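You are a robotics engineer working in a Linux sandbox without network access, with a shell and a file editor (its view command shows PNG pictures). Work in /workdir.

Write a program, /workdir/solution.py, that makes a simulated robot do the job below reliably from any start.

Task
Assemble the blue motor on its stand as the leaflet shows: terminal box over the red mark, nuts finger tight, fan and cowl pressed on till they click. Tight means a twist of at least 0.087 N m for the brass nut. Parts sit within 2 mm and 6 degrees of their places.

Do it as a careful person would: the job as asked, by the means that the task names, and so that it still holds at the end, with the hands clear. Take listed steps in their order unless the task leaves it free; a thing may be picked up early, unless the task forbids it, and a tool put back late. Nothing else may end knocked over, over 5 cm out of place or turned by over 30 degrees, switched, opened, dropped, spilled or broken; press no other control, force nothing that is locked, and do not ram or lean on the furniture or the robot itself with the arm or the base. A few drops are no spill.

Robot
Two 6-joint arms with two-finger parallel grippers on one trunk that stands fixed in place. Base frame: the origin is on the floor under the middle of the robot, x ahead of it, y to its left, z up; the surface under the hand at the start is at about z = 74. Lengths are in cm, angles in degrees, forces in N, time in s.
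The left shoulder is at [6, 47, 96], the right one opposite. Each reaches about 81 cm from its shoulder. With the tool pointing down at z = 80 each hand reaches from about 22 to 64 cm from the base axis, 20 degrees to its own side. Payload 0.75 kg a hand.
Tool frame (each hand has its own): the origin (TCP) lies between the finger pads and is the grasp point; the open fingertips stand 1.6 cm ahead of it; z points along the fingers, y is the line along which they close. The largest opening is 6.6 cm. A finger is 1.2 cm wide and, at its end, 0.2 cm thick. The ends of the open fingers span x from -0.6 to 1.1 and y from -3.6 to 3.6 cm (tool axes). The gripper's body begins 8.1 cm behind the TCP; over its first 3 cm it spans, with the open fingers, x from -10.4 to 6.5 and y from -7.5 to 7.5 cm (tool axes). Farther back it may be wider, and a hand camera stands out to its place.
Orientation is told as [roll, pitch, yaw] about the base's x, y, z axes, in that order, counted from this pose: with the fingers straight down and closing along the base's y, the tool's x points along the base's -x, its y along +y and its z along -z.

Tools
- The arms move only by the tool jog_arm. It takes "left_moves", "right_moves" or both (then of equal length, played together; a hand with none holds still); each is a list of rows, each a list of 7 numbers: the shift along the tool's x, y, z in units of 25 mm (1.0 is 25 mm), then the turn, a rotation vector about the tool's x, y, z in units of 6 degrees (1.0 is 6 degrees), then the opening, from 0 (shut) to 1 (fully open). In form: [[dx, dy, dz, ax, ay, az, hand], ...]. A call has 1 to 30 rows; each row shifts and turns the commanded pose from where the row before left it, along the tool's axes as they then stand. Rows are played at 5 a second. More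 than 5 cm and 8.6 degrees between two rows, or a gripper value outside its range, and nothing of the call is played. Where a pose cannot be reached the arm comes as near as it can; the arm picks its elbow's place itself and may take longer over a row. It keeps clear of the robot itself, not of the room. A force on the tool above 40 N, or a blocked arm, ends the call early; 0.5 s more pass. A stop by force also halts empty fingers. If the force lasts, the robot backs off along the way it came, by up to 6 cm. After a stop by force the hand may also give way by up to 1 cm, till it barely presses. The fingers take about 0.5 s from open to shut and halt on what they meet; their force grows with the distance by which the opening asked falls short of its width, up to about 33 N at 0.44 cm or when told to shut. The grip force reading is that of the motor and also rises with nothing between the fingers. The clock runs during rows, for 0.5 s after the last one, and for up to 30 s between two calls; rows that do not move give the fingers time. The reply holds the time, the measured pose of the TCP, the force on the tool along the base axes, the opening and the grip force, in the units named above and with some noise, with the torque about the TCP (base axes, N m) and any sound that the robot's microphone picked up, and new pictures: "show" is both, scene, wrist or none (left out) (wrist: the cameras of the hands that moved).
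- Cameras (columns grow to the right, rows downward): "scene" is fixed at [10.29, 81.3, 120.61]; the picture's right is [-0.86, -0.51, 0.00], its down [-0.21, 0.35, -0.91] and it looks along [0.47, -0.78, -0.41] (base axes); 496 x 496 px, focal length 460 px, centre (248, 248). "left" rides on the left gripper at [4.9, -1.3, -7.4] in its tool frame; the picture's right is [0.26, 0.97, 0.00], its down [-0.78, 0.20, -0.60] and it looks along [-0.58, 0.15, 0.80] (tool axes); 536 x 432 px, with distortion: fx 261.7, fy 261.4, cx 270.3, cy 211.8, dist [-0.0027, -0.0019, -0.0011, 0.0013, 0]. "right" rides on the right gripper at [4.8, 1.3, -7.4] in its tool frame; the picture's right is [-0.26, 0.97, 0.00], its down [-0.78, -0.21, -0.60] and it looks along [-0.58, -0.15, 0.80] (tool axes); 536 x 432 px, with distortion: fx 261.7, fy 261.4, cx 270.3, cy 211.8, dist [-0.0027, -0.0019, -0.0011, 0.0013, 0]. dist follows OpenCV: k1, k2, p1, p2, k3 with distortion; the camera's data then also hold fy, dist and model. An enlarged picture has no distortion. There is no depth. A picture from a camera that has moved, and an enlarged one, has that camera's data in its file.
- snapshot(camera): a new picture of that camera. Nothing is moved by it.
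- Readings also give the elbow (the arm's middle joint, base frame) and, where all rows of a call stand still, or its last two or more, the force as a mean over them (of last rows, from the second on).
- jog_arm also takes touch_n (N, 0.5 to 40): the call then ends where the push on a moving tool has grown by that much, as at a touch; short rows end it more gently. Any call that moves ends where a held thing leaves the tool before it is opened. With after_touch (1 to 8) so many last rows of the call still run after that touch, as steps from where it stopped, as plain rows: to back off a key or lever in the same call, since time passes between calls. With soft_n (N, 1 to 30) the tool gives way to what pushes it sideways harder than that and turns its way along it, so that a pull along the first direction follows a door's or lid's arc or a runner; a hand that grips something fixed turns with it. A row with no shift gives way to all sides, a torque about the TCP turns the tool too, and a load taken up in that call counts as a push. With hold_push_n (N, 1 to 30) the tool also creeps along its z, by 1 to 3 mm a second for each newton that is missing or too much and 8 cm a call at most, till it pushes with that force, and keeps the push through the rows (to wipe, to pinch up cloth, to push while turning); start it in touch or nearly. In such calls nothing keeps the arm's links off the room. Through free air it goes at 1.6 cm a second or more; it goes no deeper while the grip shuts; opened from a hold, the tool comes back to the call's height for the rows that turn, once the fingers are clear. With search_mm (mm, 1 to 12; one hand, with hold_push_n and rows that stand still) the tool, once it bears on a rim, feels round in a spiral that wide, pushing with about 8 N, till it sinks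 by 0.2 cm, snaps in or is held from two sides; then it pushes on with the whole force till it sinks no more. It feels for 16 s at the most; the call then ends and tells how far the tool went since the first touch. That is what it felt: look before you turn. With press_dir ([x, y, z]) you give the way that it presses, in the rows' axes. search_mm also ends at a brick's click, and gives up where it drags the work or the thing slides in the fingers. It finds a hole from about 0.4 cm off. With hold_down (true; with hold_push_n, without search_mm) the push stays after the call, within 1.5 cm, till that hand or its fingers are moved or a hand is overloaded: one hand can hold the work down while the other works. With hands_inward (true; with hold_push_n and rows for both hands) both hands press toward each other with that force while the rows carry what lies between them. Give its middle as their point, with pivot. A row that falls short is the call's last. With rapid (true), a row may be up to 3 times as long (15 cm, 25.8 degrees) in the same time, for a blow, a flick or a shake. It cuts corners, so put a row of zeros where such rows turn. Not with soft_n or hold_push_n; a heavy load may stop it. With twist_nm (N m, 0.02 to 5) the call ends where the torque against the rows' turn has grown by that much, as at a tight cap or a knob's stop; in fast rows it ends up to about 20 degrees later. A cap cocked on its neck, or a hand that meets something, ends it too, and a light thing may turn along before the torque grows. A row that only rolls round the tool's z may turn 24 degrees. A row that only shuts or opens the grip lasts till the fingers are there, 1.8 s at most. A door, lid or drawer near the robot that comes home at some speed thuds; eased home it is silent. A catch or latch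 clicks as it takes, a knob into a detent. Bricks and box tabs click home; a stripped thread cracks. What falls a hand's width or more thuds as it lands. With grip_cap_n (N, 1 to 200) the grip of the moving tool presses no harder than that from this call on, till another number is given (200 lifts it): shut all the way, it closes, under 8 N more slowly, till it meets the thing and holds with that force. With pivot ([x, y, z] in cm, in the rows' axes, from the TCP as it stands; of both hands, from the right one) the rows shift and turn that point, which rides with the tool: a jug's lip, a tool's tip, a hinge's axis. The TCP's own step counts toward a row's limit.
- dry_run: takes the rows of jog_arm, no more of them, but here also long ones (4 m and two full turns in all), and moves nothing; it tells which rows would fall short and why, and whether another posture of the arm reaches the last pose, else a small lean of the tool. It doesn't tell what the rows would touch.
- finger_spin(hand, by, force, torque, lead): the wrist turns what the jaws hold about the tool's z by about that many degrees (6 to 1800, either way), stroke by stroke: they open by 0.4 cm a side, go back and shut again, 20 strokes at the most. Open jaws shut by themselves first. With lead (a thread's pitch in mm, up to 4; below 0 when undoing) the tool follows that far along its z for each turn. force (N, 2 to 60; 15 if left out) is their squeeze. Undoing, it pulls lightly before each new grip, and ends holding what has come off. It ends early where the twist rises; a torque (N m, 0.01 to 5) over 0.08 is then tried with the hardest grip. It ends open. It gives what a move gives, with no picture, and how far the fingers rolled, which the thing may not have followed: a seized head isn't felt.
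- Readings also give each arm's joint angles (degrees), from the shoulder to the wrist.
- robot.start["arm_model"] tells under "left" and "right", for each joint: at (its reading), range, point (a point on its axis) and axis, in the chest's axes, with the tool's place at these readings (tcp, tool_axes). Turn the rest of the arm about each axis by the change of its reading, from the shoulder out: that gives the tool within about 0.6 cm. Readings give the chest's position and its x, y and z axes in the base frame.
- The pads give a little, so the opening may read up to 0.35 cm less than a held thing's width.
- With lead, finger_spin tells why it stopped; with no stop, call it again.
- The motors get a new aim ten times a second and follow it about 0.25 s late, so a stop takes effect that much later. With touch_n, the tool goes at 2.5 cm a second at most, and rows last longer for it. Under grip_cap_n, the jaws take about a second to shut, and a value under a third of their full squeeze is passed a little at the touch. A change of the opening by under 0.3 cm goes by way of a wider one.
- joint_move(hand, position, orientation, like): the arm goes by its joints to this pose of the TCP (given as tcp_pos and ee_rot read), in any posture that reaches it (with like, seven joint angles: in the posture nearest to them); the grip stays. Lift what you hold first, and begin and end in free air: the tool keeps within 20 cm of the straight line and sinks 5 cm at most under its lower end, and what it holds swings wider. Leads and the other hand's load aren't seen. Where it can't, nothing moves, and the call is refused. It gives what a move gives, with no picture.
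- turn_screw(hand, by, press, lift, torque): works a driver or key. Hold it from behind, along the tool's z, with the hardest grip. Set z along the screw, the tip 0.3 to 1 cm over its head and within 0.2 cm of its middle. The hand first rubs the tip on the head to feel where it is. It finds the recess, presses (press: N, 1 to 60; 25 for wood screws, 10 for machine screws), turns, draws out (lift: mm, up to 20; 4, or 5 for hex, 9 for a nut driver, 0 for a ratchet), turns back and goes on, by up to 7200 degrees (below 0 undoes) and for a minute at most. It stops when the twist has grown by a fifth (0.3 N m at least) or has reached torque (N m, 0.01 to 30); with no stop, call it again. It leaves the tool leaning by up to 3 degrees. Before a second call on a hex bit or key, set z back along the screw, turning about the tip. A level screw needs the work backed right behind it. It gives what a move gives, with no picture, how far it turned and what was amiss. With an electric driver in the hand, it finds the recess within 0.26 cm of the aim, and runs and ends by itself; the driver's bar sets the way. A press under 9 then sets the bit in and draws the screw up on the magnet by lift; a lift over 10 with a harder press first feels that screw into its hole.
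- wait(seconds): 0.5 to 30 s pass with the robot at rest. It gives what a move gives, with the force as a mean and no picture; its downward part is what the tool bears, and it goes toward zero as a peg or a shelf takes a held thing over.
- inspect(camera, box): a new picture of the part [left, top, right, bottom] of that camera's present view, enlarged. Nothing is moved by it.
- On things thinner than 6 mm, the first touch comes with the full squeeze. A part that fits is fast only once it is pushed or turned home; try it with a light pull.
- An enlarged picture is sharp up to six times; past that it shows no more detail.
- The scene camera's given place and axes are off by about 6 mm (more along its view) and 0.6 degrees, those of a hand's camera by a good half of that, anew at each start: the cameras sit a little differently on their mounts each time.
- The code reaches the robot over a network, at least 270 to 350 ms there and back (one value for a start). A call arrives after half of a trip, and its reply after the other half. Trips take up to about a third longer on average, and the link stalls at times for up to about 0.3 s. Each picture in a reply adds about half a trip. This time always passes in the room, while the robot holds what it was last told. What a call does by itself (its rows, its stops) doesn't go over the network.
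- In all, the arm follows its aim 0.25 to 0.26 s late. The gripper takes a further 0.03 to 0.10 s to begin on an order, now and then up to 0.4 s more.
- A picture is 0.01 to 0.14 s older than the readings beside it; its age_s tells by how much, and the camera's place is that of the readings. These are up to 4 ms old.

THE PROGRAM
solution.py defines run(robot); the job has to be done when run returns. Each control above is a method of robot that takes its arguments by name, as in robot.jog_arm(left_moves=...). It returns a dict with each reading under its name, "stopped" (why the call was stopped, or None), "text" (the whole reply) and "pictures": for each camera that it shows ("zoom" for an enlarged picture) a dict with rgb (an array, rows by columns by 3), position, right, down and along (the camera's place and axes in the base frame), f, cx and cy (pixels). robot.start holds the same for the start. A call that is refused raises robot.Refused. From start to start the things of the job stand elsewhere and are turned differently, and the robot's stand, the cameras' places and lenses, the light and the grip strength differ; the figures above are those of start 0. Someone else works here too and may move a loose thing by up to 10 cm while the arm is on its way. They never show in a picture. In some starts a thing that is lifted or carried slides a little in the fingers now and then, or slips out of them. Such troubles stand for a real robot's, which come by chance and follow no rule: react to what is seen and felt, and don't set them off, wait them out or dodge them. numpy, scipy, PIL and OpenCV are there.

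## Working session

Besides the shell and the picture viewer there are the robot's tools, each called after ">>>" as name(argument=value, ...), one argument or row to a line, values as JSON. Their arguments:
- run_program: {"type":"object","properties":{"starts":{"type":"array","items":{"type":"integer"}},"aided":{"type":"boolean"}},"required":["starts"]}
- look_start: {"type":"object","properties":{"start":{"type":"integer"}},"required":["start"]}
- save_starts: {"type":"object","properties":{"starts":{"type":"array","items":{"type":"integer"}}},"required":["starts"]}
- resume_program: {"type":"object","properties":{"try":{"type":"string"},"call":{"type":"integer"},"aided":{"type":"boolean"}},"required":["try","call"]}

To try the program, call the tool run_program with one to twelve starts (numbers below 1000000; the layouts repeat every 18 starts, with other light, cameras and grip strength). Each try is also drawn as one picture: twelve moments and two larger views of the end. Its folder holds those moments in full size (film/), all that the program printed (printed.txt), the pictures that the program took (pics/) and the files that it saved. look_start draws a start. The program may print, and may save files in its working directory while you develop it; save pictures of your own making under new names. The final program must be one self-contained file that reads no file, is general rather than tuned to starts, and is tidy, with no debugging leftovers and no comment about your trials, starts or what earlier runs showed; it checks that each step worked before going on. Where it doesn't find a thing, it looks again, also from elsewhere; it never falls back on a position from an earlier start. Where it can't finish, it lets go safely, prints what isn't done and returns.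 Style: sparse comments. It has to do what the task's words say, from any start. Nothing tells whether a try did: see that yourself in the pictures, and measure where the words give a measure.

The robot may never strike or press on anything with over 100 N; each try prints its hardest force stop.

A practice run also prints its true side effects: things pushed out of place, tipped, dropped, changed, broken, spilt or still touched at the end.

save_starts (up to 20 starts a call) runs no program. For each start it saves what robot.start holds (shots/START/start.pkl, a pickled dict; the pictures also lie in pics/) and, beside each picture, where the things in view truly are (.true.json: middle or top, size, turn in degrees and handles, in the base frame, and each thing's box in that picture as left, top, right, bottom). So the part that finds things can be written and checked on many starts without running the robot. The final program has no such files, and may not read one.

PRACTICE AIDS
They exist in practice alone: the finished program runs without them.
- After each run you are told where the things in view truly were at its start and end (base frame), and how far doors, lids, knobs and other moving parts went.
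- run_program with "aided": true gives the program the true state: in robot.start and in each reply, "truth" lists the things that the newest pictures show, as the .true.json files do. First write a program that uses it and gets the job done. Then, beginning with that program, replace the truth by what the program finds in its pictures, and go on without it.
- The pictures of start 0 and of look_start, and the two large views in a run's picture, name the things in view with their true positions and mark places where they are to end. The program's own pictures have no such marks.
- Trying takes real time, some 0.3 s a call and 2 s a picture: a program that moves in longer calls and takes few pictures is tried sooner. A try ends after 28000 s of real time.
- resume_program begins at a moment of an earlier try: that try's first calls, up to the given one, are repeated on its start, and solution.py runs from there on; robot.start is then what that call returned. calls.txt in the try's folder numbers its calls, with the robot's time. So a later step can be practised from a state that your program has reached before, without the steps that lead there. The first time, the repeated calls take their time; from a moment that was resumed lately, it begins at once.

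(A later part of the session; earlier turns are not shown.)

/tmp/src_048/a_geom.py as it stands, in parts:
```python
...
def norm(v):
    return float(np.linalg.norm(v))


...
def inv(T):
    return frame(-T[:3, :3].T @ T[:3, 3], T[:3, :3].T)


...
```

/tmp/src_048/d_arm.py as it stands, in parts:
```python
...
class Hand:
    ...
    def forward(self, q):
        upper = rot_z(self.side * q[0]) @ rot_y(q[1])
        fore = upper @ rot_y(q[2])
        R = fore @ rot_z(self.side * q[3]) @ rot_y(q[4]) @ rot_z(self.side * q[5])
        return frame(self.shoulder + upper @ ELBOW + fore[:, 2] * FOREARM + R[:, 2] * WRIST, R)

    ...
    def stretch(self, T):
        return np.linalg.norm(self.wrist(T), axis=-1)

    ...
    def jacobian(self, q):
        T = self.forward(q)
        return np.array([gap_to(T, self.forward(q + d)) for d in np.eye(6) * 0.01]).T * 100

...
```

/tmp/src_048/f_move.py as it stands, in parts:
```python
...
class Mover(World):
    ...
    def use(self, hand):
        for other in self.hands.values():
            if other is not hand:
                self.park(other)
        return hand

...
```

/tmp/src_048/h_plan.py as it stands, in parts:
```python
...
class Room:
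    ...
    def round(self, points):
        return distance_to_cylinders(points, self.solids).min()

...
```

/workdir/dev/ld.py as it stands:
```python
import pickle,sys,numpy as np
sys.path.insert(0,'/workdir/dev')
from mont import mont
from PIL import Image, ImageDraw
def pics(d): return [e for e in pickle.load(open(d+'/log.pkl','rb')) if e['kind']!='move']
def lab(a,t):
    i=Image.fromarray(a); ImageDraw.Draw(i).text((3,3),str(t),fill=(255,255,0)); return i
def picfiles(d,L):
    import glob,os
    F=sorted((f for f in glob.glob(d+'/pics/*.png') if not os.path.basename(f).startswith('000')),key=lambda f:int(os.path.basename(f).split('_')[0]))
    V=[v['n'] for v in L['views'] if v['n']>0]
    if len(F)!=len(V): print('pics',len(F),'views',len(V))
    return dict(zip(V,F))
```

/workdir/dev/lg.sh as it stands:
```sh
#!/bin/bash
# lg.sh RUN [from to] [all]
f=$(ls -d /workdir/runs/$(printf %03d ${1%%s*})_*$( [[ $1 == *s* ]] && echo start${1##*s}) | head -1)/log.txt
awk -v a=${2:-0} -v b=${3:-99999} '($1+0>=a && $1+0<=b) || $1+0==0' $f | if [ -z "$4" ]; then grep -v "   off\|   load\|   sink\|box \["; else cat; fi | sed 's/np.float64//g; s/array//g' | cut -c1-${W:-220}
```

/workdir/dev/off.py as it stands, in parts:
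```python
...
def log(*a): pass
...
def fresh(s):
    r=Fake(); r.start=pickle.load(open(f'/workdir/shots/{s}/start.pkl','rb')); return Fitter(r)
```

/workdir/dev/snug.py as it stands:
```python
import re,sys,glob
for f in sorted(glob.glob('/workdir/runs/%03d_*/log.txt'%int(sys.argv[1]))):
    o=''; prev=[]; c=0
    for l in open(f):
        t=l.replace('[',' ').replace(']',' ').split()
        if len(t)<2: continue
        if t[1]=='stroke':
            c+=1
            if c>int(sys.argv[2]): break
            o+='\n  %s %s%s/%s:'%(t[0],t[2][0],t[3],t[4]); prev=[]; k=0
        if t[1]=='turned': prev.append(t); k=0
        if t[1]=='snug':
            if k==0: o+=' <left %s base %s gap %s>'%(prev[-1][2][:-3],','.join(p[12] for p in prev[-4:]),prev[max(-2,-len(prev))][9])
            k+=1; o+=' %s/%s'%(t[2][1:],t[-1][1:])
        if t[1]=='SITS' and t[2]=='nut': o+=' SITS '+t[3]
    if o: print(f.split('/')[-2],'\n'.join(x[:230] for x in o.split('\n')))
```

```bash
cd /workdir && cat > /tmp/p.py <<'E'
import pickle,numpy as np,sys
np.set_printoptions(precision=2,suppress=True,linewidth=200)
o=pickle.load(open(sys.argv[1],'rb'))
import itertools
for k,g in itertools.groupby(o,key=lambda e:e[:2]):
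    g=list(g); q=np.array([e[2] for e in g]); a=np.array([e[3] for e in g]); t=np.array([e[4] for e in g])
    print(k)
    for j in (1,2,4):
        print('  lag%d'%j,' '.join('%4d'%x for x in 100*(a-q)[:,j]))
        if j<4: print('  tau%d'%j,' '.join('%4d'%x for x in 100*t[:,j]))
E
python /tmp/p.py runs/049_start4/out.pkl
```

```text
(46, 0)
  lag1   -8   -9  -13   -9  -10  -10   -3   -7   -7   -7   -1   -5  -34  -54  -70  -96 -116
  tau1 -126 -103  -80 -145 -103 -125  -96 -109 -140 -107 -159  -88  -84 -109  -58  -15   -3
  lag2  -37  -32  -17  -17  -26  -16  -23  -37  -34  -30  -19  -17    6    1  -29  -17   13
  tau2 -113  -69  -83 -123  -65 -107  -63 -106  -72  -77 -129  -77  -99 -153 -177 -187 -114
  lag4   15   12    9   -3    5   -2   -2   13    1    5    0   -7  -12   -6   -2   -6  -16
(46, 1)
  lag1  -44  -38  -43  -34  -29  -41  -47  -33  -35  -24  -20  -53  -72  -96 -115 -137 -158
  tau1  -85 -110 -121 -157  -56  -43 -122  -94 -120 -127 -141  -17  -47  -50  -13  -29  -18
  lag2    1  -14   13    7  -20   18   31    3   11   -3   -2  -10   12   41    5   -7   14
  tau2  -90 -134  -79  -95   -5  -10  -81  -88  -98 -115 -107   94  -75 -147  -97 -222 -243
  lag4  -27  -19  -41  -34   -2  -47  -54  -29  -35  -24  -25  -35  -19  -36  -21  -25  -37
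(46, 2)
  lag1  -33  -28  -50  -39  -31  -35  -24  -32  -38  -31  -20  -27  -51  -74 -100 -120 -138
  tau1 -125  -51  -28  -82 -116 -100  -83  -82  -82 -132 -127 -116  -80  -46  -42   -9  -40
  lag2    0    1    2   15    0    8  -17    5   15   25    5   10  -11   21   27   33   51
  tau2 -121  -60    2  -67  -98  -95  -73  -32  -28  -78  -82 -109 -133  -36 -161 -163 -152
  lag4   -7  -13  -13  -36  -29  -32   -9  -24  -37  -45  -16  -22   -6  -27  -37  -53  -64
(56, 0)
  lag1 -262 -256 -258 -269 -245 -239 -237 -239 -234 -239 -229 -224 -209 -230 -223 -215 -215
  tau1 -142 -147 -112 -179 -133 -110  -91 -147 -130  -98 -114  -57 -117 -124  -79   17  -49
  lag2   90   64   60   87   31   20    1   47   19   38   28    1  -34   11   -7  -23  -14
  tau2 -359 -353 -352 -385 -376 -328 -344 -359 -354 -332 -353 -317 -370 -364 -299 -202 -342
  lag4  -93  -77  -69  -86  -60  -57  -44  -75  -64  -64  -73  -50  -31  -59  -44  -35  -39
(56, 1)
  lag1 -218 -219 -220 -213 -223 -217 -214 -162 -165 -166 -158 -155 -158 -160 -187 -176 -172
  tau1  -18 -108  -76  -32  -89 -138  -77  157  -97 -152  -38  -46  -16  -84  -40 -113  -59
  lag2    7  -29  -17  -14   24  -27   -7  -81  -59  -19 -102  -86 -109  -99  -55  -67  -87
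  tau2 -186 -359 -346 -213 -272 -363 -339   65 -266 -324 -273 -224 -233 -298 -267 -364 -327
  lag4  -29    4  -15  -36  -54  -20  -48   -1   -4  -40   36   22   39   21   -4   -3    3
(56, 2)
  lag1 -213 -198 -202 -199 -162 -176 -177 -187 -174 -170 -174 -170 -185 -193 -166 -188 -203
  tau1   86 -127  -65 -116  182  -57  -53  -38  -30   79  -36 -139 -108   59 -104   85  -89
  lag2   -7  -71  -23  -53 -103  -84  -40  -51  -75  -96  -48  -64  -64  -62 -103  -58  -28
  tau2    0 -377 -255 -352   64 -322 -189 -217 -185 -107 -275 -343 -352  -96 -353  -68 -327
  lag4  -44   13  -28   -4   17   15   -8   13   13   30  -11   13    2    0   46   -2  -15
```

```bash
cd /workdir && cut -c1-300 runs/049_start4/log.txt | head; awk 'NR%19==1 || NR%19==2 || NR%19==14' runs/049_start4/moves.txt | cut -c1-130; sed -n '2p;62p' runs/049_start4/calls.txt | cut -c1-300
```

```text
120 END real 68 cpu 1 clock 183.10
1 l rows 12 tcp [47.84 27.37 96.61] lag [-0.22  0.3  -0.57 -0.   -0.14 -0.13] q [25. 21. 79.  0. 79. -0.] gap 6.60 F [-7.  3. -1.]
3 l rows 4 tcp [47.76 27.53 94.94] lag [-0.13 -0.22 -0.17  0.1   0.09  0.05] q [25. 22. 81. -0. 77.  0.] gap 6.60 F [ 1. -0.  3.] 
15 l rows 3 tcp [47.71 27.59 92.07] lag [-0.05 -0.05 -0.18  0.01 -0.08  0.14] q [25. 23. 84. -0. 72.  0.] gap 6.60 F [ 1. -0.  2.]
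21 l rows 4 tcp [47.83 27.56 96.07] lag [-0.01 -1.84 -0.52 -0.   -0.08  0.08] q [25. 22. 79.  0. 79.  0.] gap 6.60 F [ 1. -1. -4.]
23 l rows 4 tcp [47.75 27.6  94.86] lag [-0.01 -0.53  0.16 -0.   -0.45  0.18] q [25. 22. 81.  0. 77.  0.] gap 6.60 F [ 1. -0.  2.]
35 l rows 3 tcp [47.64 27.67 91.72] lag [-0.03 -0.53 -0.11  0.1  -0.36  0.24] q [25. 24. 84. -0. 72. -0.] gap 6.60 F [-4.  2.  0.]
41 l rows 4 tcp [47.82 27.56 95.87] lag [ 0.02 -1.91 -0.79 -0.1   0.25  0.24] q [25. 22. 79.  0. 79. -0.] gap 6.60 F [ 1. -1. -4.]
43 l rows 4 tcp [47.8  27.61 94.88] lag [ 0.02 -0.44  0.07  0.   -0.21  0.11] q [25. 22. 81. -0. 77.  0.] gap 6.60 F [ 0. -1.  3.]
55 l rows 3 tcp [47.8  27.6  92.03] lag [-0.03 -0.28  0.11  0.1  -0.23  0.44] q [25. 24. 84. -0. 72. -0.] gap 6.60 F [ 1. -1.  3.]
61 l rows 7 tcp [56.88 23.33 96.16] lag [-0.   -1.22  1.24 -0.1  -1.25 -0.03] q [ 25.  49.  31.   0. 100.   0.] gap 6.60 F [-13.  
63 l rows 3 tcp [56.81 23.39 94.87] lag [ 0.2  -2.56  0.43 -0.25 -0.62 -0.1 ] q [25. 48. 36.  0. 96. -0.] gap 6.60 F [16. -7.  3.]
75 l rows 3 tcp [56.62 23.43 91.97] lag [ 0.12 -2.25  0.02 -0.15 -0.5  -0.14] q [25. 47. 44.  0. 90. -0.] gap 6.60 F [15. -7.  0.]
81 l rows 4 tcp [56.72 23.44 95.87] lag [ 0.13 -0.05 -1.53 -0.05  0.32 -0.14] q [25. 48. 34. -0. 98. -0.] gap 6.60 F [-13.   7.  -
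83 l rows 3 tcp [56.85 23.32 94.94] lag [ 0.12 -2.99  1.37  0.16 -1.17  0.03] q [25. 48. 35. -0. 97. -0.] gap 6.60 F [17. -8.  3.]
95 l rows 3 tcp [56.56 23.35 92.18] lag [ 0.02 -1.55 -0.87  0.15  0.23  0.01] q [25. 46. 45. -0. 89. -0.] gap 6.60 F [10. -4.  0.]
101 l rows 4 tcp [56.49 23.3  95.95] lag [ 0.02  0.96 -3.27 -0.35  1.29  0.21] q [25. 47. 36.  0. 97. -0.] gap 6.60 F [-14.   6.  
103 l rows 3 tcp [56.77 23.2  95.02] lag [ 0.01 -2.96  1.47 -0.25 -1.34  0.22] q [25. 48. 35.  0. 97. -0.] gap 6.60 F [16. -7.  2.
115 l rows 3 tcp [56.61 23.35 92.15] lag [-0.03 -1.7  -0.65  0.04  0.14  0.4 ] q [25. 46. 45. -0. 89. -0.] gap 6.60 F [14. -7.  2.
2 4.5 s joint_move
62 95.5 s joint_move
```

```bash
cd /workdir && cat > dev/t43.py <<'E'
exec(open('/workdir/dev/off.py').read())
import re
w=fresh(4); D=[]
for d in sorted(glob.glob('runs/04[78]_*')):
    offs=collections=None
    offs={int(l.split()[0]) for l in open(d+'/log.txt') if '   off' in l}
    prev={}
    for l in open(d+'/moves.txt'):
        n=int(l.split()[0]); hn=l.split()[1]; h=w.hands['left' if hn=='l' else 'right']
        A=[np.array([float(x) for x in b.split()]) for b in re.findall(r'\[([^\]]*)\]',l)[:5]]
        tcp,lag,q,F,M=A; p=prev.get(hn); prev[hn]=(n,tcp,lag,q,F,M)
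        if p is None: continue
        J=h.jacobian(q); slide=n in offs and n-1 in offs and p[0]==n-1 and norm(tcp-p[1])<3.5 and tcp[2]-p[1][2]<0.5
        if slide:
            s=tcp-p[1]+J[:3]@(lag-p[2]); da=np.linalg.solve(J,np.r_[s,0,0,0]); dq=da-(lag-p[2])
        else: s=da=None; dq=q-p[3]
        tau=J[:3].T@F/100*57.3+J[3:].T@M
        D.append(dict(run=d[5:],n=n,h=hn,slide=slide,s=s,da=da,dq=dq,lag=lag,lag0=p[2],q=q,J=J,tau=tau,F=F,st=float(h.stretch(h.forward(q)))))
pickle.dump(D,open('/tmp/D.pkl','wb')); print(len(D),sum(e['slide'] for e in D))
E
python dev/t43.py; cat > /tmp/p.py <<'E'
import pickle,numpy as np
import matplotlib; matplotlib.use('Agg'); import matplotlib.pyplot as P
D=pickle.load(open('/tmp/D.pkl','rb'))
E
python /tmp/p.py
```

```text
7825 1603Traceback (most recent call last):
  File "/tmp/p.py", line 2, in <module>
    import matplotlib; matplotlib.use('Agg'); import matplotlib.pyplot as P
    ^^^^^^^^^^^^^^^^^
ModuleNotFoundError: No module named 'matplotlib'
```

```bash
cd /workdir && cat > dev/t44.py <<'E'
import pickle,numpy as np
np.set_printoptions(precision=2,suppress=True,linewidth=200)
D=pickle.load(open('/tmp/D.pkl','rb'))
S=[e for e in D if e['slide'] and -3.9<e['F'][2]<4.5]
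print(len(S))
for lo,hi in ((0,48),(48,54),(54,57),(57,61)):
    G=[e for e in S if lo<=e['st']<hi]; print('stretch',lo,hi,len(G))
    for j in (0,1,2,4):
        t=''
        for sg in (1,-1):
            g=[e for e in G if sg*e['dq'][j]>0.25]
            if len(g)>5:
                l=np.array([e['lag'][j] for e in g]); u=np.array([e['tau'][j] for e in g])
                t+='  %+d n%3d lag %5.2f sd %.2f tau %5.2f sd %.2f'%(sg,len(g),np.median(l),1.48*np.median(abs(l-np.median(l))),np.median(u),1.48*np.median(abs(u-np.median(u))))
        print('  j',j,t)
    E=[]
    for e in G:
        a=np.radians(e['q'][0])*(-1 if e['h']=='l' else 1); v=e['J'][:3]@(e['lag']-e['lag0'])
        E.append([v[0]*np.cos(a)+v[1]*np.sin(a),-v[0]*np.sin(a)+v[1]*np.cos(a),v[2]])
    print('  naive rms',np.sqrt(np.mean(np.square(E),0)))
E
python dev/t44.py
```

```text
1491
stretch 0 48 464
  j 0 
  j 1   +1 n343 lag -0.21 sd 0.12 tau -0.74 sd 0.51
  j 2   +1 n 96 lag -0.02 sd 0.25 tau -0.85 sd 0.62  -1 n 24 lag -0.54 sd 0.22 tau  1.22 sd 0.46
  j 4   -1 n403 lag -0.24 sd 0.21 tau  0.12 sd 0.40
  naive rms [0.15 0.05 0.26]
stretch 48 54 161
  j 0 
  j 1   +1 n 79 lag -0.38 sd 0.13 tau -0.69 sd 0.96  -1 n  7 lag -1.53 sd 0.59 tau -0.14 sd 0.83
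  j 2   +1 n 56 lag -0.12 sd 0.21 tau -1.26 sd 0.85  -1 n 10 lag -0.68 sd 0.20 tau  1.80 sd 0.53
  j 4   -1 n126 lag -0.20 sd 0.25 tau -0.07 sd 0.65
  naive rms [0.13 0.06 0.26]
stretch 54 57 244
  j 0 
  j 1   +1 n 64 lag -0.41 sd 0.10 tau -0.64 sd 1.32  -1 n 18 lag -2.16 sd 0.31 tau -0.18 sd 0.47
  j 2   +1 n141 lag -0.16 sd 0.38 tau -1.39 sd 1.16  -1 n 24 lag -0.81 sd 0.27 tau  2.35 sd 0.70
  j 4   -1 n195 lag -0.26 sd 0.31 tau -0.53 sd 1.05
  naive rms [0.11 0.05 0.27]
stretch 57 61 622
  j 0 
  j 1   +1 n 84 lag -0.52 sd 0.21 tau  0.31 sd 1.21  -1 n 70 lag -2.08 sd 1.21 tau -0.35 sd 1.03
  j 2   +1 n380 lag -0.10 sd 0.47 tau -1.98 sd 1.41  -1 n 45 lag -0.57 sd 0.41 tau  2.13 sd 0.78
  j 4   +1 n  6 lag  0.12 sd 0.40 tau  1.97 sd 0.67  -1 n493 lag -0.31 sd 0.33 tau -1.30 sd 1.59
  naive rms [0.1  0.05 0.32]
```

```bash
cd /workdir && cat > dev/t44.py <<'E'
import pickle,numpy as np
from scipy.optimize import least_squares
np.set_printoptions(precision=2,suppress=True,linewidth=200)
D=pickle.load(open('/tmp/D.pkl','rb'))
S=[e for e in D if e['slide'] and -3.9<e['F'][2]<4.5]
prev={(e['run'],e['n']):e for e in D}
first=np.array([not prev[e['run'],e['n']-1]['slide'] for e in S])
lag0,lag,da,q,J,st=[np.array([e[k] for e in S]) for k in ('lag0','lag','da','q','J','st')]
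a=np.radians(q[:,0])*np.array([-1 if e['h']=='l' else 1 for e in S])
def loc(v): return np.c_[v[:,0]*np.cos(a)+v[:,1]*np.sin(a),-v[:,0]*np.sin(a)+v[:,1]*np.cos(a),v[:,2]]
def err(pl): return loc(np.einsum('nij,nj->ni',J[:,:3],lag-pl))
def model(p):
    m=np.sin(np.radians(q[:,1]+11))-0.7; o=0*m
    mid=np.c_[o,p[0]+p[1]*m,p[2]+o,o,p[3]+o,o]; wid=np.c_[p[4]+o,p[5]+p[6]*m,p[7]+o,p[8]+o,p[9]+o,.2+o]
    return np.clip(lag0+da,np.minimum(mid-wid,lag0),np.maximum(mid+wid,lag0))
r=least_squares(lambda p:(err(model(p))*[2,2,1]).ravel(),[-1.1,-.8,-.45,-.15,.1,.9,.7,.4,.15,.2],loss='soft_l1',f_scale=.15); print(r.x)
for name,E in (('naive',err(lag0)),('fixed',err(model(r.x)))):
    for f in (True,False):
        print(name,'first' if f else 'later',*[np.sqrt(np.mean(E[(st>=lo)&(st<hi)&(first==f)]**2,0)) for lo,hi in ((0,48),(48,54),(54,57),(57,61))],(first==f).sum())
E
python dev/t44.py
```

```text
[-1.39 -0.67 -0.31 -0.07  0.15  0.89 -0.32  0.21  0.07  0.16]
naive first [0.16 0.06 0.38] [0.14 0.06 0.29] [0.13 0.06 0.31] [0.11 0.06 0.36] 571
naive later [0.14 0.04 0.16] [0.13 0.05 0.24] [0.1  0.05 0.25] [0.1  0.05 0.29] 920
fixed first [0.07 0.04 0.09] [0.07 0.04 0.16] [0.09 0.03 0.2 ] [0.08 0.04 0.26] 571
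fixed later [0.1  0.03 0.09] [0.08 0.05 0.11] [0.07 0.04 0.14] [0.08 0.04 0.2 ] 920
```

```bash
cd /workdir && cat >> dev/t44.py <<'E'
ax=np.c_[0*a,0*a,0*a,-np.sin(a),np.cos(a),0*a]
N=np.linalg.solve(J,ax[...,None])[...,0]
e0=-(lag0[:,4]+.15)/N[:,4]; e1=-(lag[:,4]+.15)/N[:,4]
dq=np.array([e['dq'] for e in S]); s=loc(np.array([e['s'] for e in S]))
mad=lambda l:1.48*np.median(abs(l-np.median(l)))
for lo,hi in ((0,48),(48,54),(54,57),(57,61)):
    g=(st>=lo)&(st<hi); print(lo,'N',N[g].mean(0),'eps pct',np.percentile(e1[g],[5,25,50,75,95]),'deps',np.percentile((e1-e0)[g],[2,5,25,50,75,95,98]))
    for j,sg in ((1,1),(1,-1),(2,1),(2,-1)):
        k=g&(sg*dq[:,j]>.25)
        if k.sum()>9: c=(lag+N*e1[:,None])[k,j]; print('   ',j,sg,k.sum(),'%.2f %.2f -> %.2f %.2f'%(np.median(lag[k,j]),mad(lag[k,j]),np.median(c),mad(c)))
for i,e in enumerate(S):
    if e['run']=='048_start45' and 112<=e['n']<=126 or e['run']=='048_start38' and 500<=e['n']<=515: print(e['n'],s[i],'%.2f %.2f'%(e0[i],e1[i]),(lag+N*e1[:,None])[i,1:3],dq[i,[1,2,4]])
E
python dev/t44.py | tail -n +6
```

```text
0 N [-0.    0.38 -0.85  0.13  1.42 -0.14] eps pct [-0.23 -0.04  0.07  0.17  0.31] deps [-0.2  -0.15 -0.04  0.02  0.07  0.25  0.35]
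    1 1 343 -0.21 0.12 -> -0.21 0.13
    2 1 96 -0.02 0.25 -> -0.12 0.19
    2 -1 24 -0.54 0.22 -> -0.65 0.25
48 N [-0.    0.59 -1.2   0.08  1.57 -0.08] eps pct [-0.18 -0.08  0.02  0.13  0.25] deps [-0.23 -0.15 -0.06  0.01  0.07  0.21  0.31]
    1 1 79 -0.38 0.13 -> -0.38 0.14
    2 1 56 -0.12 0.21 -> -0.19 0.17
    2 -1 10 -0.68 0.20 -> -0.62 0.07
54 N [ 0.    0.84 -1.68 -0.    1.84  0.01] eps pct [-0.18 -0.05  0.04  0.18  0.33] deps [-0.2  -0.15 -0.05  0.01  0.07  0.2   0.26]
    1 1 64 -0.41 0.10 -> -0.40 0.10
    1 -1 18 -2.16 0.31 -> -2.11 0.36
    2 1 141 -0.16 0.38 -> -0.21 0.15
    2 -1 24 -0.81 0.27 -> -0.77 0.24
57 N [ 0.    1.16 -2.36 -0.02  2.2   0.04] eps pct [-0.2  -0.04  0.07  0.16  0.3 ] deps [-0.26 -0.17 -0.06  0.01  0.07  0.19  0.25]
    1 1 84 -0.52 0.21 -> -0.48 0.14
    1 -1 70 -2.08 1.21 -> -2.08 0.66
    2 1 380 -0.10 0.47 -> -0.25 0.19
    2 -1 45 -0.57 0.41 -> -0.67 0.26
502 [-0.05 -0.07 -0.3 ] -0.12 -0.09 [-0.63  0.02] [ 0.17  0.46 -0.55]
505 [-0.17 -0.1  -0.94] 0.00 -0.11 [-1.62 -0.31] [-0.01  2.8  -2.28]
506 [ 0.12 -0.06 -0.28] -0.11 -0.18 [-1.24 -0.56] [ 0.02  0.03 -0.24]
507 [ 0.06  0.02 -0.23] -0.18 -0.07 [-0.89 -0.71] [ 0.01 -0.12 -0.  ]
508 [ 0.01  0.03 -0.27] -0.07 -0.01 [-0.66 -0.58] [-0.03  0.02 -0.28]
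509 [-0.07  0.05 -0.29] -0.01 -0.07 [-0.94  0.08] [ 0.09  0.26 -0.79]
512 [-0.19  0.03 -0.94] -0.41 -0.02 [-0.41 -0.64] [-0.99  2.   -1.48]
513 [-0.13  0.09 -0.9 ] -0.02 0.04 [-0.66 -0.21] [ 0.11  1.56 -1.79]
514 [-0.12  0.05 -0.41] 0.04 -0.02 [-0.99 -0.42] [-0.01  1.64 -1.16]
116 [ 0.1   0.05 -0.28] 0.10 0.08 [-0.75 -0.31] [ 0.5  -0.56  0.01]
117 [ 0.02  0.01 -0.27] 0.08 0.11 [-0.64 -0.23] [ 0.21 -0.18 -0.18]
118 [-0.05 -0.03 -0.14] 0.11 0.23 [-0.65  0.  ] [ 0.05 -0.05 -0.1 ]
120 [-0.31 -0.   -0.8 ] 0.22 0.41 [-2.41  0.38] [-0.89  2.55 -2.07]
121 [-0.23 -0.   -0.57] 0.44 0.34 [-2.42  0.11] [-0.78  2.94 -1.94]
122 [ 0.07  0.02 -0.35] 0.34 0.37 [-1.77 -0.41] [-0.09  0.11 -0.11]
123 [ 0.06  0.01 -0.38] 0.37 0.36 [-1.27 -0.17] [-0.04 -0.42 -0.3 ]
124 [-0.19  0.02 -0.34] 0.36 0.44 [-1.74  0.43] [ 0.03  0.9  -1.  ]
125 [-0.15 -0.01 -0.14] 0.45 0.32 [-2.18  0.54] [-0.23  1.5  -1.05]
```

```bash
cd /workdir && head -11 dev/t44.py > dev/t45.py && cat >> dev/t45.py <<'E'
ax=np.c_[0*a,0*a,0*a,-np.sin(a),np.cos(a),0*a]
N=np.linalg.solve(J,ax[...,None])[...,0]
Ji=np.linalg.inv(J)
heavy=np.array([e['F'][2]<-2.5 for e in S])
def model(p):
    m=q[:,1]/100; o=0*m
    mid=np.c_[o,p[0]+p[1]*m,p[2]+o,o,p[3]+o,o]; wid=np.c_[p[4]+o,p[5]+p[6]*m,p[7]+o,p[8]+o,p[9]+o,.2+o]
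    l=lag0-mid
    l=l-p[10]*np.einsum('nij,nj->ni',Ji[:,:,3:],np.linalg.solve(Ji[:,3:,3:],l[:,3:,None])[...,0])
    return lag0-l+np.clip(l+da,np.minimum(-wid,l),np.maximum(wid,l))
r=least_squares(lambda p:(err(model(p))*[2,2,1])[~heavy].ravel(),[-.75,-1,-.45,-.15,.1,.5,1,.3,.1,.1,.9],loss='soft_l1',f_scale=.15); print(r.x)
for name,E in (('naive',err(lag0)),('fixed',err(model(r.x)))):
    for f in (True,False):
        print(name,'first' if f else 'later',*[np.sqrt(np.mean(E[(st>=lo)&(st<hi)&(first==f)&~heavy]**2,0)) for lo,hi in ((0,48),(48,54),(54,57),(57,61))],(first==f).sum())
print('mad',1.48*np.median(abs(err(lag0)),0),1.48*np.median(abs(E),0))
import collections
B=collections.defaultdict(list)
for e,l,qq in zip(S,lag-N*((lag[:,4]+.15)/N[:,4])[:,None],q):
    if e['dq'][1]>.25: B[e['run'][2:3]+e['run'][-2:]+e['h']].append(l[1])
print({k:round(float(np.median(v)),2) for k,v in B.items() if len(v)>8})
E
python dev/t45.py
```

```text
[-1.15 -0.58 -0.34 -0.21  0.15  1.04 -0.42  0.24  0.07  0.09  0.83]
naive first [0.16 0.06 0.38] [0.14 0.06 0.27] [0.13 0.06 0.31] [0.1  0.06 0.36] 571
naive later [0.14 0.04 0.16] [0.12 0.05 0.23] [0.1  0.05 0.24] [0.1  0.05 0.29] 920
fixed first [0.07 0.04 0.1 ] [0.07 0.04 0.17] [0.07 0.03 0.19] [0.08 0.04 0.27] 571
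fixed later [0.09 0.03 0.08] [0.07 0.04 0.11] [0.07 0.03 0.14] [0.07 0.04 0.19] 920
mad [0.09 0.05 0.17] [0.06 0.03 0.1 ]
{'719l': -0.25, '720l': -0.34, '721r': -0.4, '724l': -0.27, '726l': -0.22, '727l': -0.19, '728l': -0.29, '731l': -0.29, '836l': -0.33, '837l': -0.25, '838l': -0.41, '839l': -0.29, '839r': -0.29, '840l': -0.15, '842l': -0.23, '843l': -0.34, '844l': -0.14, '844r': -0.2, '846l': -0.3, '846r': -0.37, '849l': -0.29, '852l': -0.33}
```

```bash
cd /workdir && awk '$1>=126 && $1<=131' runs/048_start45/moves.txt | cut -c1-150;  awk '$1>=153 && $1<=164' runs/048_start38/moves.txt | cut -c1-170; awk '$1>=118 && $1<=128' runs/048_start49/moves.txt | cut -c1-170
```

```text
126 l rows 3 tcp [44.41  2.67 80.65] lag [ 0.06 -2.36  1.2  -0.03 -0.82  0.38] q [50. 60. 40. -2. 78.  2.] gap 2.44 F [ 7. -9. -2.] M [0.1  0.05 0.  ]
127 l rows 3 tcp [44.44  2.65 80.63] lag [ 0.05 -2.14  1.1  -0.03 -0.81  0.38] q [50. 60. 41. -2. 78.  2.] gap 2.44 F [  9. -10.   1.] M [0.11 0.07 0.
129 l rows 2 tcp [44.64  2.44 81.34] lag [ 0.08 -2.39  0.29  0.25 -0.66  0.14] q [50. 60. 39. -2. 79.  2.] gap 2.44 F [-3.  4. -3.] M [-0.07 -0.17  0.
130 l rows 1 tcp [44.57  2.34 81.44] lag [ 0.06 -2.38  0.47 -0.06 -0.8   0.1 ] q [50. 60. 39. -1. 79.  2.] gap 4.04 F [-2.  2. -2.] M [0.07 0.12 0.02]
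131 l rows 7 tcp [44.65  2.21 83.91] lag [ 0.07 -2.96  0.1   0.13 -0.32  0.26] q [50. 59. 36. -1. 83.  2.] gap 4.04 F [ 1. -4. -4.] M [-0.1  -0.13 -0.
153 l rows 3 tcp [49.64 12.75 80.95] lag [-0.11 -1.54 -0.15 -0.06 -0.35 -0.18] q [39. 51. 58. -2. 71. -9.] gap 2.46 F [ 9. -7.  1.] M [ 0.2   0.14 -0.01] 
154 l rows 3 tcp [49.68 12.72 80.95] lag [-0.07 -1.07 -0.49 -0.09 -0.27 -0.12] q [39. 51. 58. -2. 71. -9.] gap 2.46 F [ 5. -3.  0.] M [ 0.13  0.14 -0.02] 
155 l rows 3 tcp [49.74 12.68 80.99] lag [-0.01 -0.72 -0.53 -0.13 -0.4  -0.05] q [ 39.  51.  58.  -2.  71. -10.] gap 2.46 F [-6.  4.  1.] M [ 0.06 -0.02  0.02] 
156 l rows 3 tcp [49.81 12.63 80.95] lag [ 0.03 -0.54 -0.37 -0.16 -0.52  0.01] q [ 39.  51.  58.  -2.  70. -10.] gap 2.46 F [-5.  4.  2.] M [ 0.15  0.07 -0.01] 
157 l rows 3 tcp [49.83 12.51 80.9 ] lag [-0.03 -0.46 -0.07 -0.11 -0.6  -0.28] q [39. 51. 58. -2. 70. -9.] gap 2.46 F [-1. -0.  7.] M [0.12 0.07 0.06] 
158 l rows 3 tcp [49.84 12.46 80.85] lag [-0.06 -0.55  0.4  -0.15 -0.8  -0.29] q [39. 51. 58. -2. 70. -9.] gap 2.46 F [ 1. -1.  8.] M [ 0.19  0.09 -0.01] 
159 l rows 3 tcp [49.82 12.45 80.76] lag [-0.08 -0.41  0.34 -0.16 -0.85 -0.2 ] q [39. 51. 58. -2. 70. -9.] gap 2.50 F [-0. -0.  8.] M [0.12 0.1  0.03] 
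160 l rows 3 tcp [49.82 12.45 80.75] lag [-0.08 -0.2   0.31 -0.17 -0.97 -0.18] q [39. 51. 58. -2. 69. -9.] gap 2.50 F [-1.  1. 11.] M [0.17 0.18 0.04] 
162 l rows 2 tcp [49.88 12.32 80.9 ] lag [ 0.05 -2.18 -0.76 -0.1   0.03 -0.16] q [39. 51. 58. -2. 69. -9.] gap 2.50 F [ 7. -6. -2.] M [0.2  0.11 0.02] 
163 l rows 1 tcp [49.89 12.31 80.92] lag [ 0.05 -2.17 -0.71 -0.1  -0.01 -0.16] q [39. 51. 58. -2. 70. -9.] gap 3.97 F [ 4. -4. -3.] M [ 0.02 -0.06  0.  ] 
164 l rows 7 tcp [49.94 12.26 83.36] lag [ 0.09 -2.61 -0.28  0.14 -0.38 -0.15] q [39. 49. 56. -2. 73. -9.] gap 3.97 F [ 2. -3. -4.] M [-0.04 -0.19 -0.03] 
118 l rows 3 tcp [54.58 13.14 81.14] lag [-0.04 -0.03 -1.76 -0.02  0.5  -0.21] q [36. 60. 40. -3. 78. 36.] gap 2.50 F [-10.   6.   2.] M [0.03 0.11 0.05] 
119 l rows 3 tcp [54.6  13.14 80.9 ] lag [-0.08 -0.1  -1.51  0.05  0.26 -0.25] q [36. 60. 40. -3. 78. 36.] gap 2.50 F [-8.  6.  1.] M [ 0.09  0.22 -0.04] 
120 l rows 3 tcp [54.7  13.16 80.72] lag [-0.03 -0.09 -1.29  0.03  0.18 -0.19] q [36. 60. 39. -3. 78. 36.] gap 2.50 F [-11.   7.   4.] M [0.08 0.16 0.02] 
121 l rows 3 tcp [54.78 13.09 80.72] lag [-0.01 -0.14 -0.81 -0.01  0.05 -0.15] q [36. 60. 39. -3. 77. 36.] gap 2.50 F [-1.  0.  6.] M [0.03 0.29 0.03] 
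122 l rows 3 tcp [54.79 13.09 80.71] lag [ 0.01 -0.18 -0.37  0.01 -0.13 -0.11] q [36. 60. 40. -3. 77. 36.] gap 2.50 F [ 8. -6. 10.] M [0.12 0.35 0.02] 
124 l rows 2 tcp [54.81 13.08 80.7 ] lag [ 0.08 -0.14 -0.2  -0.2  -0.11  0.21] q [36. 60. 40. -3. 77. 36.] gap 2.50 F [ 6. -4. 11.] M [0.1  0.37 0.01] 
125 l rows 1 tcp [54.79 13.07 80.73] lag [ 0.06 -0.08 -0.26 -0.2  -0.12  0.18] q [36. 60. 40. -3. 77. 36.] gap 3.99 F [ 2. -2.  0.] M [0.04 0.09 0.  ] 
126 l rows 7 tcp [54.91 13.03 83.36] lag [ 0.1  -2.45 -0.59 -0.06  0.06  0.13] q [36. 58. 38. -3. 80. 36.] gap 3.99 F [ 8. -6. -3.] M [-0.03  0.03  0.  ] 
```

```bash
cd /workdir && awk '$1>=200 && $1<=216' runs/048_start36/moves.txt | cut -c1-140 | sed 's/q \[[^]]*\]//'; W=120 dev/lg.sh 48s36 205 216 all | grep sink
```

```text
200 l rows 1 tcp [60.01  7.89 84.46] lag [ 0.06 -2.45  0.21  0.01 -0.82 -0.09]  gap 1.84 F [ 0. -0. -4.] M [-0.06
201 l rows 9 tcp [59.45  8.27 83.49] lag [ 0.09 -2.37  0.52 -0.16 -0.91 -0.02]  gap 1.84 F [13. -8. -2.] M [0.03 
202 l rows 5 tcp [59.38  8.35 83.12] lag [ 0.07 -1.99  0.38 -0.05 -0.64  0.08]  gap 1.84 F [ 13. -10.   0.] M [0.
203 l rows 4 tcp [59.35  8.41 82.91] lag [ 0.1  -1.82  0.7  -0.09 -1.01  0.16]  gap 1.84 F [ 9. -6.  1.] M [ 0.12
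204 l rows 4 tcp [59.25  8.47 82.5 ] lag [ 0.13 -1.66  0.45 -0.17 -0.91  0.15]  gap 1.84 F [ 9. -6. -1.] M [ 0.06
205 l rows 4 tcp [59.32  8.45 82.52] lag [ 0.16 -1.24  0.38 -0.18 -0.98  0.11]  gap 1.84 F [0. 0. 1.] M [ 0.02  0
206 l rows 4 tcp [59.38  8.41 82.48] lag [ 0.18 -1.01  0.59 -0.15 -1.11  0.06]  gap 1.84 F [1. 0. 2.] M [ 0.02  0
207 l rows 4 tcp [59.35  8.41 82.2 ] lag [ 0.19 -0.98  0.67 -0.11 -1.02  0.04]  gap 1.84 F [ 4. -1.  2.] M [0.07 
208 l rows 3 tcp [59.22  8.5  81.76] lag [ 0.21 -0.92  0.31 -0.11 -0.81  0.04]  gap 1.84 F [ 5. -2.  2.] M [ 0.07
209 l rows 3 tcp [59.24  8.49 81.73] lag [ 0.22 -0.59  0.18 -0.12 -0.93  0.07]  gap 1.84 F [-1.  3.  2.] M [0.08 
210 l rows 3 tcp [59.25  8.49 81.5 ] lag [ 0.24 -0.5   0.15 -0.14 -0.99  0.11]  gap 1.84 F [-2.  3.  2.] M [ 0.11
211 l rows 3 tcp [59.32  8.46 81.32] lag [ 0.26 -0.41  0.13 -0.06 -0.84  0.06]  gap 1.84 F [-2.  1.  4.] M [ 0.06
212 l rows 3 tcp [59.37  8.41 81.32] lag [ 0.27 -0.23  0.27 -0.05 -0.87  0.1 ]  gap 1.84 F [-1.  4.  6.] M [ 0.06
213 l rows 25 tcp [59.4   8.36 81.31] lag [ 0.23 -0.18  0.07  0.11 -0.44  0.04]  gap 1.86 F [-8.  7.  6.] M [-0.2
214 l rows 3 tcp [59.41  8.37 81.3 ] lag [ 0.26 -0.31  0.71  0.05 -0.94  0.13]  gap 1.86 F [0. 0. 8.] M [ 0.04  0
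215 l rows 25 tcp [59.41  8.38 81.31] lag [ 0.26 -0.11  0.22  0.15 -0.38  0.03]  gap 1.86 F [-0.  1.  7.] M [ 0.0
216 l rows 7 tcp [59.41  8.4  83.83] lag [ 0.03 -2.33 -0.78  0.15 -0.17 -0.06]  gap 1.84 F [ 2. -2. -5.] M [-0.07
207    sink [-0.09  0.04 -1.41] [ 4.  -1.3  2.2]
208    sink [ 0.03 -0.05 -0.96] [ 4.9 -1.9  1.5]
209    sink [ 0.02 -0.04 -0.94] [-1.3  2.7  2.5]
210    sink [ 0.01 -0.04 -0.71] [-2.3  2.7  2.3]
211    sink [-0.07 -0.01 -0.53] [-1.5  1.4  3.5]
212    sink [-0.13  0.05 -0.53] [-0.7  3.5  6.3]
213    sink [-0.17  0.09 -0.52] [-7.7  7.3  6. ]
214    sink [-0.18  0.08 -0.51] [0.  0.4 8. ]
215    sink [-0.18  0.08 -0.53] [-0.4  1.4  7.2]
```

```bash
cd /workdir && grep -h "SITS washer" runs/048_start42/log.txt | tr '\n' ';'; echo; grep -h "SITS washer" runs/048_start4[69]/log.txt runs/046_start5/log.txt| tr '\n' ';'; echo; grep -h "SITS nut" runs/048_start*/log.txt | tr '\n' ';'; echo; W=150 dev/lg.sh 48s39 560 618 | grep -v "fit " | cut -c1-130| tail -32
```

```text
381 SITS washer 0.23 0.86 0.89;399 SITS washer 0.38 0.79 0.90;418 SITS washer 0.46 0.68 0.90;422 SITS washer 0.40 0.98 0.86;463 SITS washer 0.59 0.98 0.90;477 SITS washer 0.59 0.97 0.82;492 SITS washer 0.59 0.98 0.85;496 SITS washer 0.87 0.98 0.90;520 SITS washer 0.56 0.98 0.89;535 SITS washer 0.60 0.98 0.84;550 SITS washer 0.54 0.98 0.87;554 SITS washer 0.82 0.98 0.90;
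494 SITS washer 0.54 0.97 0.82;509 SITS washer 0.59 0.96 0.81;524 SITS washer 0.63 0.96 0.81;528 SITS washer 0.78 0.94 0.90;553 SITS washer 0.80 0.98 0.86;594 SITS washer 0.85 0.97 0.89;621 SITS washer 0.86 0.98 0.80;419 SITS washer 0.56 0.95 0.89;433 SITS washer 0.53 0.98 0.85;447 SITS washer 0.62 0.98 0.87;451 SITS washer 0.80 0.98 0.90;481 SITS washer 0.64 0.98 0.90;501 SITS washer 0.67 0.98 0.89;528 SITS washer 0.63 0.98 0.89;543 SITS washer 0.68 0.97 0.79;572 SITS washer 0.79 0.98 0.82;452 SITS washer 0.89 0.97 0.90 [ 0.03  0.02  0.04  0.74  0.24 -0.  ];484 SITS washer 0.79 0.98 0.90 [ 0.04 -0.02 -0.02  0.3   0.25 -0.  ];513 SITS washer 0.81 0.98 0.90 [ 0.03 -0.04  0.01 -0.07  0.39  0.  ];552 SITS washer 0.21 0.62 0.84 [-0.01  0.04 -0.01 -1.17 -1.46 -0.  ];
614 SITS nut 0.26 0.82 1.00;618 SITS nut 0.92 0.98 1.00;745 SITS nut 0.97 0.98 1.00;819 SITS nut 0.92 0.98 1.00;947 SITS nut 0.94 0.98 1.00;698 SITS nut 0.36 0.98 1.00;702 SITS nut 0.38 0.98 1.00;850 SITS nut 0.81 0.98 1.00;933 SITS nut 0.84 0.98 1.00;1048 SITS nut 0.86 0.98 1.00;696 SITS nut 0.92 0.98 1.00;873 SITS nut 0.94 0.98 1.00;952 SITS nut 0.89 0.98 0.94;
560 pull 0.01 [-10.3  11.3  -4.2]
564 === CK leg real 966 cpu 57 clock 957.40
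564 stroke right 0 300
575    turned 2304.00 [-0.13  0.01  0.11] [-0.05 -0.01  0.17] 1.12 [ 0.03 -0.09  0.01] [ 6.2  6.5 -0.8]
579    turned 2004.00 [ 0.06 -0.11 -0.02] [-0.01  0.07  0.07] 1.12 [-0.25  0.1   0.04] [ 9.  10.3 -1.2]
583    turned 1704.00 [ 0.08 -0.08  0.11] [-0.01  0.09  0.2 ] 1.12 [0.15 0.01 0.04] [ 4.7  5.8 -0.3]
587    turned 1404.00 [-0.03 -0.09  0.02] [0.03 0.01 0.16] 1.12 [-0.09  0.24  0.02] [ 8.8  9.8 -0.3]
591    turned 1104.00 [-0.04  0.07  0.08] [0.   0.05 0.15] 1.12 [ 0.14 -0.11  0.03] [ 1.3  1.  -3.3]
595    turned 804.00 [ 0.07 -0.08  0.06] [-0.02  0.08  0.13] 1.12 [ 0.13 -0.09  0.01] [ 6.9  6.8 -0.2]
600    turned 504.00 [0.05 0.04 0.09] [-0.    0.11  0.17] 1.12 [0.02 0.09 0.12] [ 5.5  6.6 -0.5]
604   ! jog_arm stopped in row 3 (right hand): the torque grew by the amount asked; the commanded pose is now the measured one
604    turned 204.00 [-0.16  0.02 -0.03] [-0.15  0.04 -0.03] 1.12 [-0.1   0.13 -0.15] [5.4 6.6 5.8]
605    snug 0.13 [-0.19  0.11  0.13] 1.12
606    snug 0.19 [-0.17  0.13  0.19] 1.12
607    snug 0.22 [-0.24  0.1   0.23] 1.14
608    snug 0.28 [-0.24  0.13  0.29] 1.14
609    snug 0.22 [-0.22  0.13  0.23] 1.16
610    snug 0.23 [-0.2   0.11  0.23] 1.16
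611    snug 0.23 [-0.04  0.02  0.23] 1.18
614 SITS nut 0.26 0.82 1.00
618 SITS nut 0.92 0.98 1.00
```

```bash
cd /workdir && python dev/snug.py 48 4 | cut -c1-330 | head -60
```

```text
048_start37 
  527 r3/180: <left 324 base 0.02,0.05,0.01,0.02 gap 1.12> .16/.15 .14/.18 .19/.18 .17/.22 .16/.25 .15/.25 .12/.25 .19/.28 .11/.28 .11/.28 <left 144 base 0.05,0.01,0.02,0.04 gap 1.15> .11/.09 .18/.09 .15/.09 .12/.09 .12/.09 .19/.0
  696 r3/180:
  706 r3/180:
  711 r3/180:
048_start39 
  564 r0/300: <left 204 base 0.03,0.01,0.12,-0.15 gap 1.12> .13/.12 .19/.12 .22/.14 .28/.14 .22/.16 .23/.16 .23/.18 SITS 0.26 SITS 0.92
  654 l24/108: <left 24 base 0.1,0.22,-0.03,0.09 gap 1.14> .26/.16 .27/.18 SITS 0.97
  775 l0/300: <left 504 base 0.03,-0.01,0.02,-0.08 gap 1.12> .19/.14 .23/.16 .19/.16 .23/.18 .25/.20 SITS 0.92
  857 r15/120: <left 264 base 0.04,0.05,0.06,-0.09 gap 1.12> .17/.12 .19/.12 .22/.14 .20/.16 .20/.20 .18/.22 .20/.22 SITS 0.94
048_start46 
  648 r0/300: <left 204 base 0.,0.03,0.09,-0.05 gap 1.28> .15/.10 .16/.12 .13/.14 .14/.16 .13/.16 .13/.10 .25/.10 .30/.10 SITS 0.36 SITS 0.38
  755 r15/116: <left 144 base 0.04,0.06,0.,-0.02 gap 1.12> .20/.12 .22/.14 .24/.16 .17/.17 .17/.17 .18/.21 .17/.21 SITS 0.81
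  885 r0/300: <left 204 base 0.03,0.01,0.13,-0.1 gap 1.12> .09/.12 .18/.12 .15/.12 .26/.12 .21/.12 .24/.14 .27/.16 SITS 0.84
  1004 r0/300: <left 504 base 0.04,0.02,0.03,-0.01 gap 1.12> .16/.12 .20/.16 .16/.17 .20/.19 .19/.21 .17/.22 SITS 0.86
048_start49 
  604 l6/120: <left 264 base -0.01,0.05,0.,-0.07 gap 1.11> .14/.11 .12/.11 .17/.11 .15/.13 .19/.13 .23/.13 .19/.15 .20/.18 .18/.20 .18/.22 SITS 0.92
  727 l15/116: <left 264 base 0.04,-0.01,0.04,-0.05 gap 1.11> .17/.11 .20/.13 .16/.13 .23/.13 .16/.13 .18/.13 .17/.15 .17/.18 .18/.20 .12/.22 <left 144 base -0.01,0.04,-0.05,-0.03 gap 1.11> .18/.26 .17/.26 .14/.28 .11/.28 0.00/.26
  907 l0/300: <left 504 base -0.01,0.06,0.,-0.01 gap 1.11> .16/.13 .22/.15 .21/.15 .20/.18 .24/.20 .22/.22 SITS 0.89
  1002 l36/108: <left 144 base 0.14,0.11,0.33,-0.04 gap 1.15> .05/.00 .05/.00 .14/.00 0.05/.00 0.01/.00 .16/.00 .17/.00 .11/.00 .17/.00 .16/.00 <left 24 base 0.11,0.33,-0.04,-0.02 gap 0.00> .07/.00 .06/.00 .03/.00 .14/.00 .14/.00 
```

```bash
cd /workdir && W=200 dev/lg.sh 48s45 205 240 | grep -v "fit " | head -24; awk '$1>=212 && $1<=234' runs/048_start45/moves.txt | cut -c1-140; W=260 dev/lg.sh 48s49 203 211 | grep -v "fit "; awk '$1>=206 && $1<=212' runs/048_start49/moves.txt | cut -c1-140
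```

```text
209 gap 4.19 for 4.15
211 taken [-0.1  -0.   -0.03 -0.2   0.22 -0.37] [  0.7   1.6 -17.1]
211 bring 3.45 0
214 TROUBLE the stator is not seen in the fingers
215 === CK step 3 stator real 382 cpu 34 clock 368.80
215 bring 3.45 0
217 TROUBLE the stator is not seen in the fingers
218 === CK step 3 stator real 388 cpu 35 clock 373.00
218 bring 2.51 135
228 legs [('left', ([27.49,  6.22]), 135)] []
228 plan stator 0.00 left 19.64 [0. 0. 0.]
229   ! jog_arm stops so far: 1, the hardest at 40 N / stopped in row 6 (right hand): the force on the tool passed its limit at 40 N (the readings are from after the stop); the commanded pose is now t
230   ! jog_arm stops so far: 2, the hardest at 40 N / stopped in row 6 (right hand): the force on the tool passed its limit at 40 N (the readings are from after the stop); the commanded pose is now t
231   ! joint_move stops so far: 2, the hardest at 40 N
231 TROUBLE the right arm does not get there
231 === CK step 3 stator real 424 cpu 37 clock 401.20
231 legs [('left', ([27.49,  6.22]), 135)] []
231 plan stator 0.00 left 19.64 [0. 0. 0.]
232   ! jog_arm stops so far: 3, the hardest at 40 N / stopped in row 8 (right hand): the force on the tool passed its limit at 40 N (the readings are from after the stop); the commanded pose is now t
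233   ! jog_arm stops so far: 3, the hardest at 40 N
234   ! joint_move stops so far: 3, the hardest at 40 N
235   ! jog_arm stops so far: 3, the hardest at 40 N
236   ! jog_arm stops so far: 3, the hardest at 40 N
237 TROUBLE the stator is no longer where it was
213 r rows 32 tcp [39.68  2.83 93.76] lag [-0.05 -1.36 -0.27 -0.01 -1.04 -0.55] q [ 55.  40.  55.   5.  66. -34.] gap 4.19 F [ 0.  2. -6.] M
216 r rows 3 tcp [40.01  2.72 93.57] lag [ 0.02 -1.62 -1.06 -0.09 -0.84 -0.56] q [ 54.  40.  55.   5.  65. -34.] gap 4.19 F [ -8. -10. -10.]
220 r rows 37 tcp [24.09  8.96 82.04] lag [-0.04 -1.13 -0.47 -0.87 -0.41 -0.53] q [ 77.  49.  61. -18.  59.  43.] gap 4.19 F [-0.  1. -6.] M
222 r rows 5 tcp [24.28  9.07 81.2 ] lag [-0.16 -1.28 -0.69 -0.96 -0.18 -0.85] q [ 77.  50.  61. -19.  58.  43.] gap 4.19 F [-1. -1. -6.] M 
223 r rows 3 tcp [24.42  9.08 81.05] lag [-0.2  -1.18 -0.87 -0.92 -0.03 -1.03] q [ 77.  50.  61. -19.  58.  43.] gap 4.19 F [-0. -2. -5.] M 
224 r rows 5 tcp [24.45  9.08 80.16] lag [-0.19 -1.09 -0.84 -0.87 -0.03 -0.72] q [ 77.  51.  61. -19.  57.  43.] gap 4.19 F [ 1.  2. -5.] M 
225 r rows 5 tcp [24.54  9.2  79.7 ] lag [-0.24 -0.76 -0.5  -0.54 -0.41 -0.54] q [ 77.  52.  61. -20.  56.  44.] gap 4.19 F [-2. -5.  3.] M 
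226 r rows 3 tcp [24.55  9.24 79.7 ] lag [-0.26 -0.62 -0.4  -0.52 -0.56 -0.5 ] q [ 77.  52.  61. -20.  56.  44.] gap 4.19 F [-2. -5.  5.] M 
227 r rows 1 tcp [24.55  9.24 79.7 ] lag [-0.26 -0.62 -0.4  -0.52 -0.56 -0.5 ] q [ 77.  52.  61. -20.  56.  44.] gap 4.19 F [-2. -4.  5.] M 
228 r rows 7 tcp [24.2   8.5  79.73] lag [ 0.1  -4.33 -1.38 -0.54  0.13 -0.44] q [ 77.  52.  61. -18.  58.  43.] gap 4.19 F [  2.   8. -17.]
229 r rows 29 tcp [23.47  7.19 81.66] lag [ 0.  0.  0. -0. -0.  0.] q [ 77.  52.  56. -16.  69.  39.] gap 4.19 F [ 0.  1. -7.] M [0.21 0.11 
230 r rows 7 tcp [23.09  6.61 85.46] lag [ 0. -0. -0.  0.  0. -0.] q [ 77.  51.  49. -14.  81.  36.] gap 4.19 F [ 0.  1. -6.] M [0.13 0.14 0
232 r rows 28 tcp [23.87  4.59 88.67] lag [ 0.  0.  0. -0. -0.  0.] q [ 75.  53.  40. -12.  95.  31.] gap 4.19 F [ -5. -15. -10.] M [0.31 0.
233 r rows 4 tcp [24.09  4.96 94.81] lag [-0.09  0.64  0.76  0.21 -0.14 -0.35] q [ 75.  52.  29. -13. 104.  29.] gap 4.15 F [ -4. -15.  -3.]
204 gap 4.20 for 4.15
208 === CK leg real 403 cpu 40 clock 388.60
208 legs [('left', ([38.43,  7.29]), 179)] []
208 plan stator 0.00 left 19.64 [0. 0. 0.]
209   ! jog_arm stops so far: 1, the hardest at 40 N / stopped in row 6 (right hand): the force on the tool passed its limit at 40 N (the readings are from after the stop); the commanded pose is now the measured one
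210   ! joint_move stops so far: 1, the hardest at 40 N / stopped (right hand): the held thing left the tool; the commanded pose is now the measured one
211   ! jog_arm stops so far: 1, the hardest at 40 N
206 r rows 37 tcp [34.19  7.45 79.53] lag [ 0.02 -2.48  0.87  0.24 -0.5  -0.73] q [ 62.  51.  63.   2.  48. -27.] gap 4.20 F [ 8. 13. -2.] M
207 r rows 1 tcp [34.18  7.44 79.53] lag [ 0.02 -2.45  0.81  0.23 -0.47 -0.71] q [ 62.  51.  63.   2.  48. -27.] gap 4.20 F [ 3.  4. -0.] M 
208 r rows 7 tcp [33.85  6.81 79.69] lag [-0.03 -4.39 -0.86 -0.09 -0.42 -0.09] q [ 62.  51.  62.   2.  51. -27.] gap 4.20 F [  2.   5. -15.]
209 r rows 7 tcp [33.04  5.34 81.52] lag [ 0. -0.  0.  0. -0.  0.] q [ 62.  51.  57.   2.  65. -26.] gap 4.18 F [-0.  0. -7.] M [-0.11  0.33
211 r rows 24 tcp [ 32.78 -41.01 101.01] lag [-0.27 -0.61 -0.31  0.   -0.49 -0.36] q [ 12. -15. 115.   0.  81.   1.] gap 4.18 F [5. 2. 2.] M
212 l rows 14 tcp [32.64 11.17 92.85] lag [ 0.11 -0.45 -0.8   0.08 -0.18 -0.22] q [ 51.  10. 105.   7.  46. -47.] gap 6.55 F [-4.  6.  0.] M
```

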